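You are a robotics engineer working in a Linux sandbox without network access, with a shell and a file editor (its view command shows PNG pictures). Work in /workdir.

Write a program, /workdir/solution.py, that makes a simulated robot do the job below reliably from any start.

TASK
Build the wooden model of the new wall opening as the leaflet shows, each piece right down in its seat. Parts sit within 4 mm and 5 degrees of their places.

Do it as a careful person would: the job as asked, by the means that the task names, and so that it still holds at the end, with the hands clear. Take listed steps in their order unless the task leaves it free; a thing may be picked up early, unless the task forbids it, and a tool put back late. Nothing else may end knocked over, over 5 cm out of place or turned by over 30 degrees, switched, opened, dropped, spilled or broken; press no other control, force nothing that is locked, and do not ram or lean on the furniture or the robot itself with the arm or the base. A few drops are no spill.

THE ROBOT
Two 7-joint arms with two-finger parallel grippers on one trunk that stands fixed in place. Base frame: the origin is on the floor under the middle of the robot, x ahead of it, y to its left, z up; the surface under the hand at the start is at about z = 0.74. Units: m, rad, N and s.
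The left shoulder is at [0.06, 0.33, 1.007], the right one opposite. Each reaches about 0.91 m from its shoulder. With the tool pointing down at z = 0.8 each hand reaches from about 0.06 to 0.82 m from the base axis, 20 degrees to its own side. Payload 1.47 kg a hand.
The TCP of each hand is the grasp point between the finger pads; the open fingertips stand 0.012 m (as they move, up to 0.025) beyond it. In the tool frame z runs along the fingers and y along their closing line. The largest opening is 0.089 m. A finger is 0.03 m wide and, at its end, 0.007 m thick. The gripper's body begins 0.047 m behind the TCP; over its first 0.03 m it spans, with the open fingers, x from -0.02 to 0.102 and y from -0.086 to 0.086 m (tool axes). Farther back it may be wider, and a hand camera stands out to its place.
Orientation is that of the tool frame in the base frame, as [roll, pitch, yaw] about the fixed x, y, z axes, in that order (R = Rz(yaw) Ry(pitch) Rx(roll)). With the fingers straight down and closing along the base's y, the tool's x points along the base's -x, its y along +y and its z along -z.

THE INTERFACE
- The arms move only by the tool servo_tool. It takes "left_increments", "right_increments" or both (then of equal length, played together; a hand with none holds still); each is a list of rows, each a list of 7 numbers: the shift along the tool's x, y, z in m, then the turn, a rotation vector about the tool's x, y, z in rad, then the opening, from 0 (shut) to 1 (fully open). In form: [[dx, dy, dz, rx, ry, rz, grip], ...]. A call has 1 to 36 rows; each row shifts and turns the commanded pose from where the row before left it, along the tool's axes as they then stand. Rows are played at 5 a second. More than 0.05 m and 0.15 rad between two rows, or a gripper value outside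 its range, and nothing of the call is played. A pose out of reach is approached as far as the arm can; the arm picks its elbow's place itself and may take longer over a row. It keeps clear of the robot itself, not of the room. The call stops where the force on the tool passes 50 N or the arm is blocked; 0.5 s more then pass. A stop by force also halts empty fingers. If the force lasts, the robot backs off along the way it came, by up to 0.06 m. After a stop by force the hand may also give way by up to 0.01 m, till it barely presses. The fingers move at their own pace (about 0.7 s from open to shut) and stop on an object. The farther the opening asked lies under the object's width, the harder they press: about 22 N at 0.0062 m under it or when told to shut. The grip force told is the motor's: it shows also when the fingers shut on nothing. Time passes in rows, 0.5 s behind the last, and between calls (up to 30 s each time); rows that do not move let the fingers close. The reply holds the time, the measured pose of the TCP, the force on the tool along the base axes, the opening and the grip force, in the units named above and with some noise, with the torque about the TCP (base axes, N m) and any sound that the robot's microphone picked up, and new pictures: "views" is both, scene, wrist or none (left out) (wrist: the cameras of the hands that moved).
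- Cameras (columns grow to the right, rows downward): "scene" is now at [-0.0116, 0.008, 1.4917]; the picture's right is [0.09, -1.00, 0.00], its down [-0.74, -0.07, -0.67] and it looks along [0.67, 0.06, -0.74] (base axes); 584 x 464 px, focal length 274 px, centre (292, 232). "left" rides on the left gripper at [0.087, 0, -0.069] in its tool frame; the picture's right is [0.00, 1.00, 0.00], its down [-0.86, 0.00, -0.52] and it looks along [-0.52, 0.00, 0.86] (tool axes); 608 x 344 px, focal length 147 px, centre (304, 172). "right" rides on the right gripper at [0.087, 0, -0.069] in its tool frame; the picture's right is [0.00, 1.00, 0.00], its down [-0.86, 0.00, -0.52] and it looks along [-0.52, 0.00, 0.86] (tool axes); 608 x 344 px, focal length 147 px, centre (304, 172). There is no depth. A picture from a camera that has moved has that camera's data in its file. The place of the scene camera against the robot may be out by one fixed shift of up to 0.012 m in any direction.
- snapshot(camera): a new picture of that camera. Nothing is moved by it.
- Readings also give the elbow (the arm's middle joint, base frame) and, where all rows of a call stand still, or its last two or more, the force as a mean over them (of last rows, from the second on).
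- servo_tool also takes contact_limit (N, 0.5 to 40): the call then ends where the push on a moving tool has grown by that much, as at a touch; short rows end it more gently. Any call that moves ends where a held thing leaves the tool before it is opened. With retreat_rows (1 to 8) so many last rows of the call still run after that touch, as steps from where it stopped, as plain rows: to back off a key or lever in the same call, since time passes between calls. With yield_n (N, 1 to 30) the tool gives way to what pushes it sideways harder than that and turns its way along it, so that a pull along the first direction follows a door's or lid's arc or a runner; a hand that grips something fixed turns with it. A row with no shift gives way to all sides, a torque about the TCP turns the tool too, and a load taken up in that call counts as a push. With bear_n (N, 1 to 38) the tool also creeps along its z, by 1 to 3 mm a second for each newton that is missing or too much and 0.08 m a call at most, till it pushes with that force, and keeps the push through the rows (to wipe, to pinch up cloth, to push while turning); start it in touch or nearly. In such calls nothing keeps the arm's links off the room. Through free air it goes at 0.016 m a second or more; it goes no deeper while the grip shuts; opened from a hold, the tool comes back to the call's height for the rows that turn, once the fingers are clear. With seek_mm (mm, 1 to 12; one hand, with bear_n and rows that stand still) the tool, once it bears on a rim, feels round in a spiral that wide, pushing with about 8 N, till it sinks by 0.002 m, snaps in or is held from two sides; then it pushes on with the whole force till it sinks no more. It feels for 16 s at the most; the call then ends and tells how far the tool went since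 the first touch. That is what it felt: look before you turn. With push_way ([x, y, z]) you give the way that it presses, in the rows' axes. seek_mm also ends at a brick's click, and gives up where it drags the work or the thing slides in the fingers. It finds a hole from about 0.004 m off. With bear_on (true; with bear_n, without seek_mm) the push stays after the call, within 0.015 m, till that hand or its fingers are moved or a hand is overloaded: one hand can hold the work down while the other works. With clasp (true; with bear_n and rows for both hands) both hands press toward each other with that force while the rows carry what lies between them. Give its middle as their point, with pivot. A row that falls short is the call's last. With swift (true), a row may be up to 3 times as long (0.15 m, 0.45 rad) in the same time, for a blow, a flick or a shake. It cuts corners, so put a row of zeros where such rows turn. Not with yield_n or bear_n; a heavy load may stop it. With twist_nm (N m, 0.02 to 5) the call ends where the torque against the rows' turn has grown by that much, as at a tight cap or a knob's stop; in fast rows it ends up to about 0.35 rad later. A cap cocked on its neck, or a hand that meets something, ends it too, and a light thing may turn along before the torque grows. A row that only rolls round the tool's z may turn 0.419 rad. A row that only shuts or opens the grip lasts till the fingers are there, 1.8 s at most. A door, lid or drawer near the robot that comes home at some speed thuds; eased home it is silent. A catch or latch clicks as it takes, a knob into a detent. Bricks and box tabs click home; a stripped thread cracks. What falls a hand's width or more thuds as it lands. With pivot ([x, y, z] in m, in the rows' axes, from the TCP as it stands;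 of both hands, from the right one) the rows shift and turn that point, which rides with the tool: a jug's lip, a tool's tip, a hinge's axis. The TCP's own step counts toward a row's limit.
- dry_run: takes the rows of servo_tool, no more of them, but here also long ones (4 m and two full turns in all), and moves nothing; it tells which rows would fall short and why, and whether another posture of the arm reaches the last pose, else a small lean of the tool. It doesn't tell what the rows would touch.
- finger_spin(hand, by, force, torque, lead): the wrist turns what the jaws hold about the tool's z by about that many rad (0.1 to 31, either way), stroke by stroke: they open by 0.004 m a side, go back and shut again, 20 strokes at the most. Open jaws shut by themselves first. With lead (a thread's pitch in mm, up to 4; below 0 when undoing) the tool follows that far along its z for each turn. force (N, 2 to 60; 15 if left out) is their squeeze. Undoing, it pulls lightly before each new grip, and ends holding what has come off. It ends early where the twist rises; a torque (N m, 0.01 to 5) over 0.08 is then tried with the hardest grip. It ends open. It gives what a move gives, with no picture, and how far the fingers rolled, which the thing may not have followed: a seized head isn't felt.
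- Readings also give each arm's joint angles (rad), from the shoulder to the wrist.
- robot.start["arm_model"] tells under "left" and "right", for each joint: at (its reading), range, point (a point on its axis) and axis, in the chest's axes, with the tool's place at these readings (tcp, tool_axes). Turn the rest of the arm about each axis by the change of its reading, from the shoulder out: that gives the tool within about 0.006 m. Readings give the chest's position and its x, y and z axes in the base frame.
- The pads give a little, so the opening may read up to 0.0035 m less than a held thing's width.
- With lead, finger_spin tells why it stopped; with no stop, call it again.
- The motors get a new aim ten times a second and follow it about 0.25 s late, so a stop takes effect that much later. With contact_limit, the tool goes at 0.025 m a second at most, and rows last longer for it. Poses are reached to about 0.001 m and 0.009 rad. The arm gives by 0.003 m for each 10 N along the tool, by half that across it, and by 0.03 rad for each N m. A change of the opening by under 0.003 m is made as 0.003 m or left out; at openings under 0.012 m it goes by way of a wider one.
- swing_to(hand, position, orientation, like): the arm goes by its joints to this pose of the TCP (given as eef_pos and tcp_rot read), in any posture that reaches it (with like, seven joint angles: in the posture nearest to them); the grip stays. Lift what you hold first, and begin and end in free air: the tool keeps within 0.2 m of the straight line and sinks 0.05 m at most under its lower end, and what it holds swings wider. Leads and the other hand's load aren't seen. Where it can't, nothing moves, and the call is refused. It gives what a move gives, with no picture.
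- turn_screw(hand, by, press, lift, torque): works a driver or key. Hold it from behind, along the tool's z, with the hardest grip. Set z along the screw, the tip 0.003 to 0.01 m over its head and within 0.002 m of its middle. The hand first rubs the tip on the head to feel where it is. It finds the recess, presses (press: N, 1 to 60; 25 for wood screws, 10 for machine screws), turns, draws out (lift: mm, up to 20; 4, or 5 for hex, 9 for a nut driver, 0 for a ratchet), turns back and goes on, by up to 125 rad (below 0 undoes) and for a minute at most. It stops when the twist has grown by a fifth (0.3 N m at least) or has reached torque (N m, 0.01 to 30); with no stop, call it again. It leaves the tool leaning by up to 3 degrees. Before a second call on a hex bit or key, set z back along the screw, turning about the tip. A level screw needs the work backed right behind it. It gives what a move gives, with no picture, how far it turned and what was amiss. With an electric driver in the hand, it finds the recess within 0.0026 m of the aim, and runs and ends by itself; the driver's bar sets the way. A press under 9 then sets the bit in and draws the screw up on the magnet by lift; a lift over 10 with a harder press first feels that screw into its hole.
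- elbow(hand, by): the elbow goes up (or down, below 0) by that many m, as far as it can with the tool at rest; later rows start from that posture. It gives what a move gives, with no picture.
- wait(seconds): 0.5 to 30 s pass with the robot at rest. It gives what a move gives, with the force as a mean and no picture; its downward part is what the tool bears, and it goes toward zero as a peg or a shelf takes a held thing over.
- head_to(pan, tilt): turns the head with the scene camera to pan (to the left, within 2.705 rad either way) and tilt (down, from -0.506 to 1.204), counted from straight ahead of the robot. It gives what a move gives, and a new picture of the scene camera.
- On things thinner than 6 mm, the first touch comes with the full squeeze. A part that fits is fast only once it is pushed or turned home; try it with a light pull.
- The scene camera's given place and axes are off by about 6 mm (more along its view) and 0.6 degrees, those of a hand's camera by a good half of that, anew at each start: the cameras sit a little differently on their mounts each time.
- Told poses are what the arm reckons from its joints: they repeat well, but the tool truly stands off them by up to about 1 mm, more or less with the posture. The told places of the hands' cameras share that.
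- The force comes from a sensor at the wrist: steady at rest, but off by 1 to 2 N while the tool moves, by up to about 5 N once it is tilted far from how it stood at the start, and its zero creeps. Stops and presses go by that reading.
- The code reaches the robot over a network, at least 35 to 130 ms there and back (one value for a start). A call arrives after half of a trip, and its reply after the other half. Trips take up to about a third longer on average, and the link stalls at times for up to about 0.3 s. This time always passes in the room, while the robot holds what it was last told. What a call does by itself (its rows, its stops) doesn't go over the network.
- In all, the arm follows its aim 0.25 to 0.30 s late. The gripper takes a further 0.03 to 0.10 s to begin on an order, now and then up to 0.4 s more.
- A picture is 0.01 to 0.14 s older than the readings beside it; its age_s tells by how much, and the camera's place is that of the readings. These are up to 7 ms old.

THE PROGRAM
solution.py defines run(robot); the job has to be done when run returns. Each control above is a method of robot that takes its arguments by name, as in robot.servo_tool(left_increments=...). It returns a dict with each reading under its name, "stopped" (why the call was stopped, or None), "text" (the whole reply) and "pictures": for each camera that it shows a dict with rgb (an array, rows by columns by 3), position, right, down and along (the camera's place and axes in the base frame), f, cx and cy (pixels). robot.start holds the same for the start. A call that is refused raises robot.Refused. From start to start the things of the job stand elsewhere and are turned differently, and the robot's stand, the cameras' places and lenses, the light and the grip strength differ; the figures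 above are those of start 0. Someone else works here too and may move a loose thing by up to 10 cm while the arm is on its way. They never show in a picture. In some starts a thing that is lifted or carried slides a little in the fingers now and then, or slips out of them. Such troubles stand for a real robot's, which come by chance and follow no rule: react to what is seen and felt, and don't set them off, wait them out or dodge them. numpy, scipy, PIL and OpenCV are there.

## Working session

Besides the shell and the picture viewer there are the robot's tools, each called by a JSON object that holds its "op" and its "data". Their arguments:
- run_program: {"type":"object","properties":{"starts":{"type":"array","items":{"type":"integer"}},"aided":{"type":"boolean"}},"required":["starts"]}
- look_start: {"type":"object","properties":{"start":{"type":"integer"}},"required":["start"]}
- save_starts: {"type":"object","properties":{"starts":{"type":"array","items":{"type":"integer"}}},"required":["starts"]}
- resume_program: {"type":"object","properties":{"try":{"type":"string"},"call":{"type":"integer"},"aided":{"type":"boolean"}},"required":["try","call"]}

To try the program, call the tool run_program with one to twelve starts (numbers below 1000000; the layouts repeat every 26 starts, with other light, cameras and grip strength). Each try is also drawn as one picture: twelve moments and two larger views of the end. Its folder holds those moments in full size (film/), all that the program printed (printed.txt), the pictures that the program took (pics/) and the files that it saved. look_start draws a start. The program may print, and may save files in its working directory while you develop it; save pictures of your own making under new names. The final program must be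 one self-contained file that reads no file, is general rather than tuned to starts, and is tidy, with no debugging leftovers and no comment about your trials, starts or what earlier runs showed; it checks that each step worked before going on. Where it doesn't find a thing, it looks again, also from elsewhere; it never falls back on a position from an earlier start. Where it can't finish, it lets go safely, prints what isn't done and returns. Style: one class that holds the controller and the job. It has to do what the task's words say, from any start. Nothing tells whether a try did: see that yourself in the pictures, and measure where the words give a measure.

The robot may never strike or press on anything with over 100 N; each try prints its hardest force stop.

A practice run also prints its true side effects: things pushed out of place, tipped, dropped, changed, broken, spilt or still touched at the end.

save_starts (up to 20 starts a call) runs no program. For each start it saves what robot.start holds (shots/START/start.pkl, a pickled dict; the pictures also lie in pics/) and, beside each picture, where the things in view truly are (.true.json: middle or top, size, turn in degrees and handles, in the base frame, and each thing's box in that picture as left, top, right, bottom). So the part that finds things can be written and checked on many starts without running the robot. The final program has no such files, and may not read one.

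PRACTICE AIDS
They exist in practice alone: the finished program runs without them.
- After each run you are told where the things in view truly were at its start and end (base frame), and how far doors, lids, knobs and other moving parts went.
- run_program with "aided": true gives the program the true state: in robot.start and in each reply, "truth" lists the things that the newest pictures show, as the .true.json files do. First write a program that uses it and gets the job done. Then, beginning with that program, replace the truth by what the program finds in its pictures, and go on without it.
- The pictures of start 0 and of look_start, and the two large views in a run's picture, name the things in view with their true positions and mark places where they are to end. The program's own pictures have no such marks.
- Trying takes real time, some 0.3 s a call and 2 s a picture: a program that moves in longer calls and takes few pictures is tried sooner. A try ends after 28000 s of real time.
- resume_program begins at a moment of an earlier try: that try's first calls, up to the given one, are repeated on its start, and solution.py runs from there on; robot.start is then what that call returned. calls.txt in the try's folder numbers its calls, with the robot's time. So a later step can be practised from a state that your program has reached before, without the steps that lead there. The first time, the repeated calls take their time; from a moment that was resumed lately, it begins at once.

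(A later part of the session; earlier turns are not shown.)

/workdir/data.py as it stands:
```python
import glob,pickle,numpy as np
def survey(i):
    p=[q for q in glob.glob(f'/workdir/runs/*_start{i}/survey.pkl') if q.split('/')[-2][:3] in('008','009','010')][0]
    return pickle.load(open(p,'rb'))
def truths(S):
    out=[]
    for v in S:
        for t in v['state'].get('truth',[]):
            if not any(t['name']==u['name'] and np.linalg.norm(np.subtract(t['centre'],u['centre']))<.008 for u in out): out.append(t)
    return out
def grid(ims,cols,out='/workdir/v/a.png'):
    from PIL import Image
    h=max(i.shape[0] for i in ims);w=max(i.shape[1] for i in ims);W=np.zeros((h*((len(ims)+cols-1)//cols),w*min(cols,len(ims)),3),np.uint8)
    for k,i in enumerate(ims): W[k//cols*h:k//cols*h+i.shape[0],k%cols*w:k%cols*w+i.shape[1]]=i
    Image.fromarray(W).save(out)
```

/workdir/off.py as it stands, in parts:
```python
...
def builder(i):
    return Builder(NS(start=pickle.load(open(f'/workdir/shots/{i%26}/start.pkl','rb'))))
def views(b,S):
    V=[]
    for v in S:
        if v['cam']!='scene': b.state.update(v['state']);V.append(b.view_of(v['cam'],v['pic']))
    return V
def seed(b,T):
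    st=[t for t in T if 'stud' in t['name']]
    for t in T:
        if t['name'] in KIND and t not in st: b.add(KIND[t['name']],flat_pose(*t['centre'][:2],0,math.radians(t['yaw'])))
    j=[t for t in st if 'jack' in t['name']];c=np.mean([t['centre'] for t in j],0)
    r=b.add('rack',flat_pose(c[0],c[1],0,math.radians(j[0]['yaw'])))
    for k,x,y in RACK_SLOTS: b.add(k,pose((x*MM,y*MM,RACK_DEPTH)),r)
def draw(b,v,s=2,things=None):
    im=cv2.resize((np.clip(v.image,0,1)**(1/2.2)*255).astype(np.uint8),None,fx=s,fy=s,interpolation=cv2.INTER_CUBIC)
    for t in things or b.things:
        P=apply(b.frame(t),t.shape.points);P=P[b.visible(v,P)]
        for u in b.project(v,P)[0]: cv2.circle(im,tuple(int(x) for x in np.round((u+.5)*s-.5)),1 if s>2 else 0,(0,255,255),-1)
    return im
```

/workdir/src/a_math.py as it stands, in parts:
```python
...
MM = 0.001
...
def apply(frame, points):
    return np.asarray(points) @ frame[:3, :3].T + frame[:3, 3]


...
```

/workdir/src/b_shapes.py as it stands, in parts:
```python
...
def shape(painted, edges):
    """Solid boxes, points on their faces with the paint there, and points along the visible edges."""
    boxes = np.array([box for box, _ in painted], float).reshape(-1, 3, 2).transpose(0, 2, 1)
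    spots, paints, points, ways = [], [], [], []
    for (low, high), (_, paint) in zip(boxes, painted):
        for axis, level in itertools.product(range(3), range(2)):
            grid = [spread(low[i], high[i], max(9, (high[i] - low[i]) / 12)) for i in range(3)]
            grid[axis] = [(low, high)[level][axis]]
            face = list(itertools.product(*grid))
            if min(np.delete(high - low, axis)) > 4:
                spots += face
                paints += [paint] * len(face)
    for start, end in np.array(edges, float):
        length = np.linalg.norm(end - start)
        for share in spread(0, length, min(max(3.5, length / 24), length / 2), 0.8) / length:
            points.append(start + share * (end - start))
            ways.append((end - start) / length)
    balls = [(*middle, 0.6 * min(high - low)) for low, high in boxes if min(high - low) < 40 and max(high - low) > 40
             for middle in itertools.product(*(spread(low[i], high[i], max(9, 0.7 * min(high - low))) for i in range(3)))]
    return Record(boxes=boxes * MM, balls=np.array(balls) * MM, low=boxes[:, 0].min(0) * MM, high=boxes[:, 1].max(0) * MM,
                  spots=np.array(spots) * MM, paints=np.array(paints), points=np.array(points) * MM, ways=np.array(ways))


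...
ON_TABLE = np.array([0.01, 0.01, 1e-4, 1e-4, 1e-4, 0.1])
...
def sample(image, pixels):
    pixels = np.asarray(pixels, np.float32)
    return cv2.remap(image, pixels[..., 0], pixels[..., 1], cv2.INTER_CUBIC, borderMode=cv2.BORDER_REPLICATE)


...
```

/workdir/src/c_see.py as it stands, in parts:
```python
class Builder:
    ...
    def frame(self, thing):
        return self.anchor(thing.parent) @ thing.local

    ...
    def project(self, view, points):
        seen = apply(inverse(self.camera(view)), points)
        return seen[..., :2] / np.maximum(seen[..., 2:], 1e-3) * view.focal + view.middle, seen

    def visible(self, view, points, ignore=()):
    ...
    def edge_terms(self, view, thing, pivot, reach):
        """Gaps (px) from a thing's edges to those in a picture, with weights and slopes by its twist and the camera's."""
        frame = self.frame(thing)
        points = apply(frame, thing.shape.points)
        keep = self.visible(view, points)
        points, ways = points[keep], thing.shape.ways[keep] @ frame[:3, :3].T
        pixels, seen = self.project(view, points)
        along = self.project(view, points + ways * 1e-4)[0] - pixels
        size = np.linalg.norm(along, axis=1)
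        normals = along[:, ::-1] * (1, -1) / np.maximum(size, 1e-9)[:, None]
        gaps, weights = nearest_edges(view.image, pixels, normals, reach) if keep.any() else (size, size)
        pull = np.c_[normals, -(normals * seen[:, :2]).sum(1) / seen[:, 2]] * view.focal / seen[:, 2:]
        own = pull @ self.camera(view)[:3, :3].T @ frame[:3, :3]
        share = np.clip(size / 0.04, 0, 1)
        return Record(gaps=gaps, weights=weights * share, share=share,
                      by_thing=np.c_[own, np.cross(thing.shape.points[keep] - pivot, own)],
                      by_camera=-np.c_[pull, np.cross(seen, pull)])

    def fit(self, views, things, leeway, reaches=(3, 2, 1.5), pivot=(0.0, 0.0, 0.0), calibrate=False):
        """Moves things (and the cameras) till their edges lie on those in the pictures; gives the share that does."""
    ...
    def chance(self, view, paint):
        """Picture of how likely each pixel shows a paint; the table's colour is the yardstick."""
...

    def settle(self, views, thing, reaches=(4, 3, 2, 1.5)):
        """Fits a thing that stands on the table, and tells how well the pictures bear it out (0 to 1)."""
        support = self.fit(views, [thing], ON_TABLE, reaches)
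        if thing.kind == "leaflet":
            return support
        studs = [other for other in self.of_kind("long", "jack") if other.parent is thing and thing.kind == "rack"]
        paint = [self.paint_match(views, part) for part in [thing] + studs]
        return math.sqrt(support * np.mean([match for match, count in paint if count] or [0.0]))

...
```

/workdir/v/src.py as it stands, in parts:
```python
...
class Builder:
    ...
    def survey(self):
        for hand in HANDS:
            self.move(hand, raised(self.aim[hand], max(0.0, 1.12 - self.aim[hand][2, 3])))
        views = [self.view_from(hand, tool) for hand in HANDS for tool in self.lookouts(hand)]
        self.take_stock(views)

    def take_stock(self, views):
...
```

```bash
cd /workdir
cat v/o1.txt | tail -5; cat > t5.py <<'E'
from off import *
for i in map(int,sys.argv[1:]):
    b=builder(i);S=survey(i);V=views(b,S);b.note=lambda *w:print(*w[:4],end='; ') if w[0]=='search' and w[2]<.72 else None
    print('\n',i);b.take_stock(V)
    if len(b.things)<21: grid([draw(b,v,1) for v in V],2,f'v/s{i}.png')
E
export OMP_NUM_THREADS=1 OPENBLAS_NUM_THREADS=1; python t5.py 8 14 22
```

```text
8 n20 base [ 0.62 -0.09] -89 | here 55 TROUBLE the joist is out of reach 13+8s
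9 n21 base [ 0.62 -0.07] -85 | here 13 [joist r c4.4 r-0.36 ->[ 0.47 -0.16]] final 6.8 12+8s
10 n19 base [0.79 0.03] 85 | here 445 goal [0.52 0.  ] 23 [plate r c0.5 r0.0 ->[ 0.27 -0.08]] [joist r c0.2 r0.0 ->[ 0.43 -0.48]] [joist l c0.1 r0.0 ->[ 0.35 -0.  ]] pull r a-0.04 r0.0 0.27 | here 9 final 8.6 13+8s
11 n21 base [ 0.74 -0.08] -92 | here 16 [joist l c0.0 r0.0 ->[0.47 0.48]] [joist l c0.1 r0.0 ->[0.27 0.08]] final 13.6 13+7s
12 n21 base [ 0.62 -0.07] -90 | here 47 goal [ 0.52 -0.11] 14 [plate l c1.3 r0.12 ->[ 0.27 -0.08]] pull r a0.00 r0.0 0.10 | here 8 final 7.5 12+9s

 8
search base 0.6442018765486441 [ 0.62 -0.09]; search plate 0.6514739902673692 [ 0.49 -0.08]; search joist 0.6 [0. 0.]; 
 14
search base 0.716334139024516 [ 0.71 -0.08]; search joist 0.6725071439399045 [0.56 0.47]; search joist 0.6 [0. 0.]; 
 22
search base 0.5780496032625713 [ 0.66 -0.11]; search rack 0.6 [0. 0.]; search plate 0.6 [0. 0.]; search header 0.6793449459429516 [0.67 0.3 ]; search joist 0.6 [0. 0.]; 
```

View /workdir/v/s22.png

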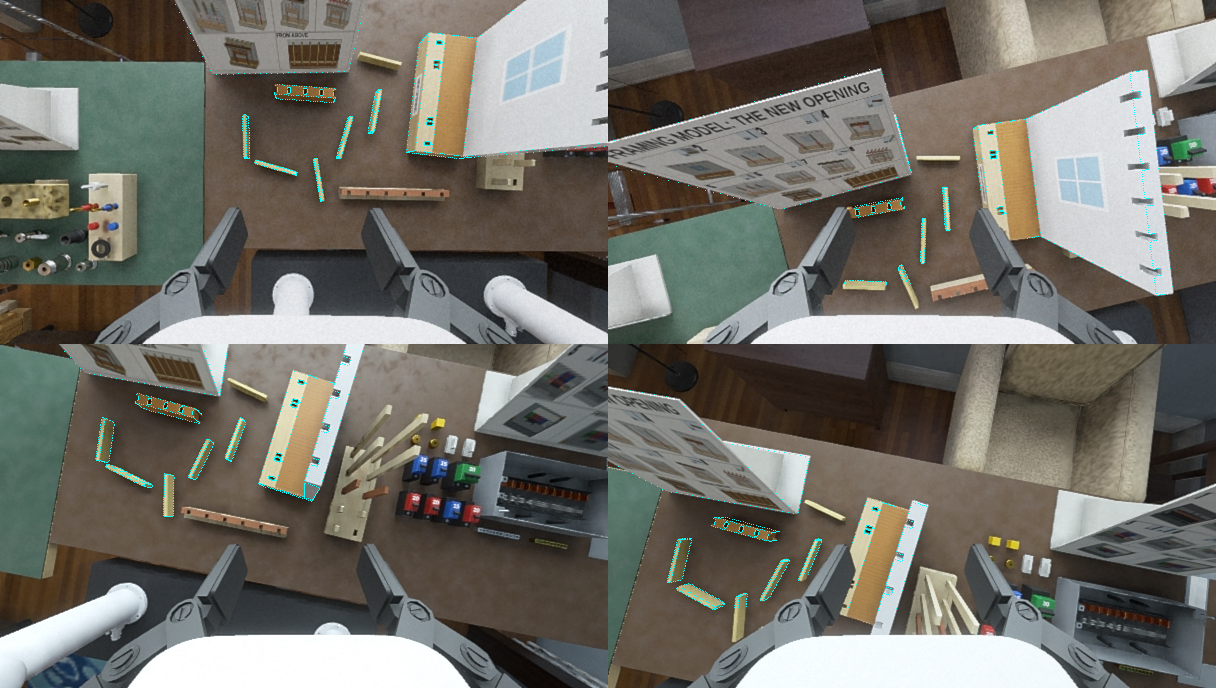

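View /workdir/v/s14.png

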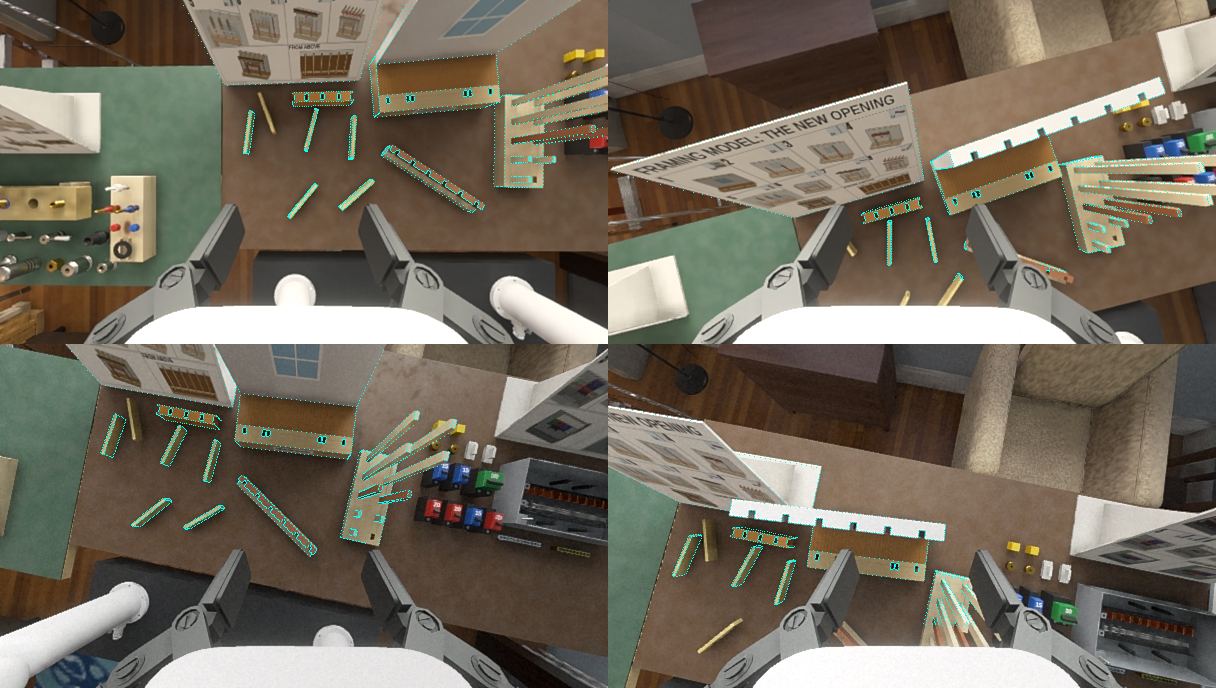

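```bash
cd /workdir && python - <<'E'
p='src/b_shapes.py';s=open(p).read()
s=s.replace("spots, paints, points, ways = [], [], [], []","spots, paints, points, ways = [], [], [], []").replace("ways.append((end - start) / length)","ways.append(end - start)").replace("ways=np.array(ways))","ways=np.array(ways) * MM)")
open(p,'w').write(s)
p='src/c_see.py';s=open(p).read()
s=s.replace('''        along = self.project(view, points + ways * 1e-4)[0] - pixels
        size = np.linalg.norm(along, axis=1)
''','''        along = (self.project(view, points + ways * 0.001)[0] - pixels) * 1000
        size = np.linalg.norm(along, axis=1)
''').replace("share = np.clip(size / 0.04, 0, 1)","share = np.clip(size / reach ** 2 / 1.5, 0, 1)")
s=s.replace("def settle(self, views, thing, reaches=(4, 3, 2, 1.5))","def settle(self, views, thing, reaches=(5, 4, 3, 2, 1.5))")
s=s.replace("return math.sqrt(support * np.mean([match for match, count in paint if count] or [0.0]))","return support * math.sqrt(min(1.0, np.mean([match for match, count in paint if count] or [0.0]) / 0.7))")
open(p,'w').write(s)
E
cat > t1.py <<'E'
from off import *
stats={}
for i in range(26):
    b=builder(i);S=survey(i);V=views(b,S);seed(b,truths(S));F=[t for t in b.things if t.parent is None]
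    q=b.fit(V,F,ON_TABLE*.1,(6,5,4,3,3,2,2,1.5),calibrate=True);print(i,round(q,2),end='; ')
    for v in V:
        b.chance(v,'table')
        for t in b.things:
            P=apply(b.frame(t),t.shape.spots);k=b.visible(v,P)
            if k.any():
                c=sample(v.tone.astype(np.float32),b.project(v,P[k])[0][None])[0]
                for p in set(t.shape.paints[k]): stats.setdefault(t.kind+p,[]).append(c[t.shape.paints[k]==p])
print()
for k,c in stats.items():
    c=np.concatenate(c);f=np.c_[c[:,0]-c[:,1],c[:,2]-c[:,1],c[:,1]];o=''
    for lo in np.arange(-1.5,2.6,.75):
        g=f[(f[:,2]>lo)&(f[:,2]<lo+.75)]
        if len(g)>.03*len(f): o+=' | l%.1f %d%% a%.2f~%.2f b%.2f~%.2f'%(lo+.37,100*len(g)/len(f),np.median(g[:,0]),np.subtract(*np.percentile(g[:,0],(84,16)))/2,np.median(g[:,1]),np.subtract(*np.percentile(g[:,1],(84,16)))/2)
    print(k,o)
E
export OMP_NUM_THREADS=1 OPENBLAS_NUM_THREADS=1; python t1.py
```

```text
0 0.89; 1 0.9; 2 0.92; 3 0.92; 4 0.87; 5 0.92; 6 0.87; 7 0.92; 8 0.92; 9 0.93; 10 0.85; 11 0.92; 12 0.89; 13 0.88; 14 0.92; 15 0.93; 16 0.88; 17 0.91; 18 0.86; 19 0.92; 20 0.88; 21 0.91; 22 0.91; 23 0.89; 24 0.9; 25 0.89; 
basewhite  | l1.1 29% a-0.35~0.05 b0.31~0.05 | l1.9 32% a-0.39~0.05 b0.33~0.06 | l2.6 34% a-0.41~0.07 b0.36~0.08
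basefloor  | l-0.4 26% a0.31~0.04 b-0.74~0.13 | l0.4 49% a0.30~0.05 b-0.80~0.10 | l1.1 20% a0.19~0.07 b-0.66~0.17
basewood  | l-0.4 6% a-0.05~0.08 b-0.29~0.18 | l0.4 24% a-0.08~0.08 b-0.27~0.14 | l1.1 36% a-0.15~0.05 b-0.22~0.09 | l1.9 28% a-0.23~0.06 b-0.08~0.16 | l2.6 4% a-0.29~0.05 b0.13~0.13
headerorange  | l-1.1 9% a0.51~0.15 b-0.80~0.36 | l-0.4 22% a0.45~0.10 b-0.91~0.28 | l0.4 32% a0.37~0.08 b-0.90~0.22 | l1.1 23% a0.32~0.08 b-0.92~0.21 | l1.9 4% a0.09~0.09 b-0.73~0.24
platered  | l-1.1 3% a0.41~0.19 b-0.36~0.16 | l-0.4 16% a0.32~0.13 b-0.28~0.12 | l0.4 54% a0.33~0.12 b-0.23~0.08 | l1.1 24% a0.28~0.16 b-0.17~0.09
platewood  | l-1.1 3% a-0.07~0.29 b-0.16~0.18 | l-0.4 11% a0.08~0.24 b-0.12~0.09 | l0.4 32% a-0.14~0.15 b-0.07~0.07 | l1.1 40% a-0.21~0.08 b-0.03~0.06 | l1.9 11% a-0.24~0.07 b0.03~0.06
joistyellow  | l-0.4 7% a-0.08~0.06 b-0.58~0.18 | l0.4 26% a-0.13~0.05 b-0.54~0.16 | l1.1 26% a-0.17~0.04 b-0.42~0.10 | l1.9 33% a-0.23~0.04 b-0.33~0.07 | l2.6 5% a-0.26~0.03 b-0.27~0.07
rackwood  | l0.4 8% a-0.17~0.05 b-0.12~0.07 | l1.1 33% a-0.22~0.04 b-0.06~0.06 | l1.9 52% a-0.25~0.04 b-0.03~0.06
shortwood  | l0.4 8% a-0.17~0.04 b-0.22~0.08 | l1.1 41% a-0.20~0.04 b-0.14~0.06 | l1.9 44% a-0.25~0.05 b-0.03~0.07 | l2.6 4% a-0.28~0.04 b0.01~0.05
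jackred  | l-1.1 3% a0.57~0.12 b-0.55~0.15 | l-0.4 21% a0.51~0.12 b-0.43~0.12 | l0.4 47% a0.45~0.15 b-0.37~0.12 | l1.1 25% a0.31~0.17 b-0.23~0.11
longwood  | l0.4 4% a-0.11~0.08 b-0.24~0.11 | l1.1 21% a-0.18~0.05 b-0.14~0.09 | l1.9 59% a-0.26~0.05 b-0.03~0.08 | l2.6 13% a-0.30~0.05 b0.06~0.09
```

```bash
cd /workdir && ls && wc -l src/*.py dev.py
```

```text
build.sh
core.py
crop.py
data.py
dev.py
exp.py
kin0.py
lib0.py
meas.py
off.py
pics
rect.py
runs
sheet.py
shots
show.py
solution.py
src
start0
t1.py
t2.py
t3.py
t4.py
t5.py
v
   90 src/a_math.py
  263 src/b_shapes.py
  231 src/c_see.py
  176 src/d_move.py
  180 src/e_plan.py
  249 src/f_job.py
   53 dev.py
 1242 total
```

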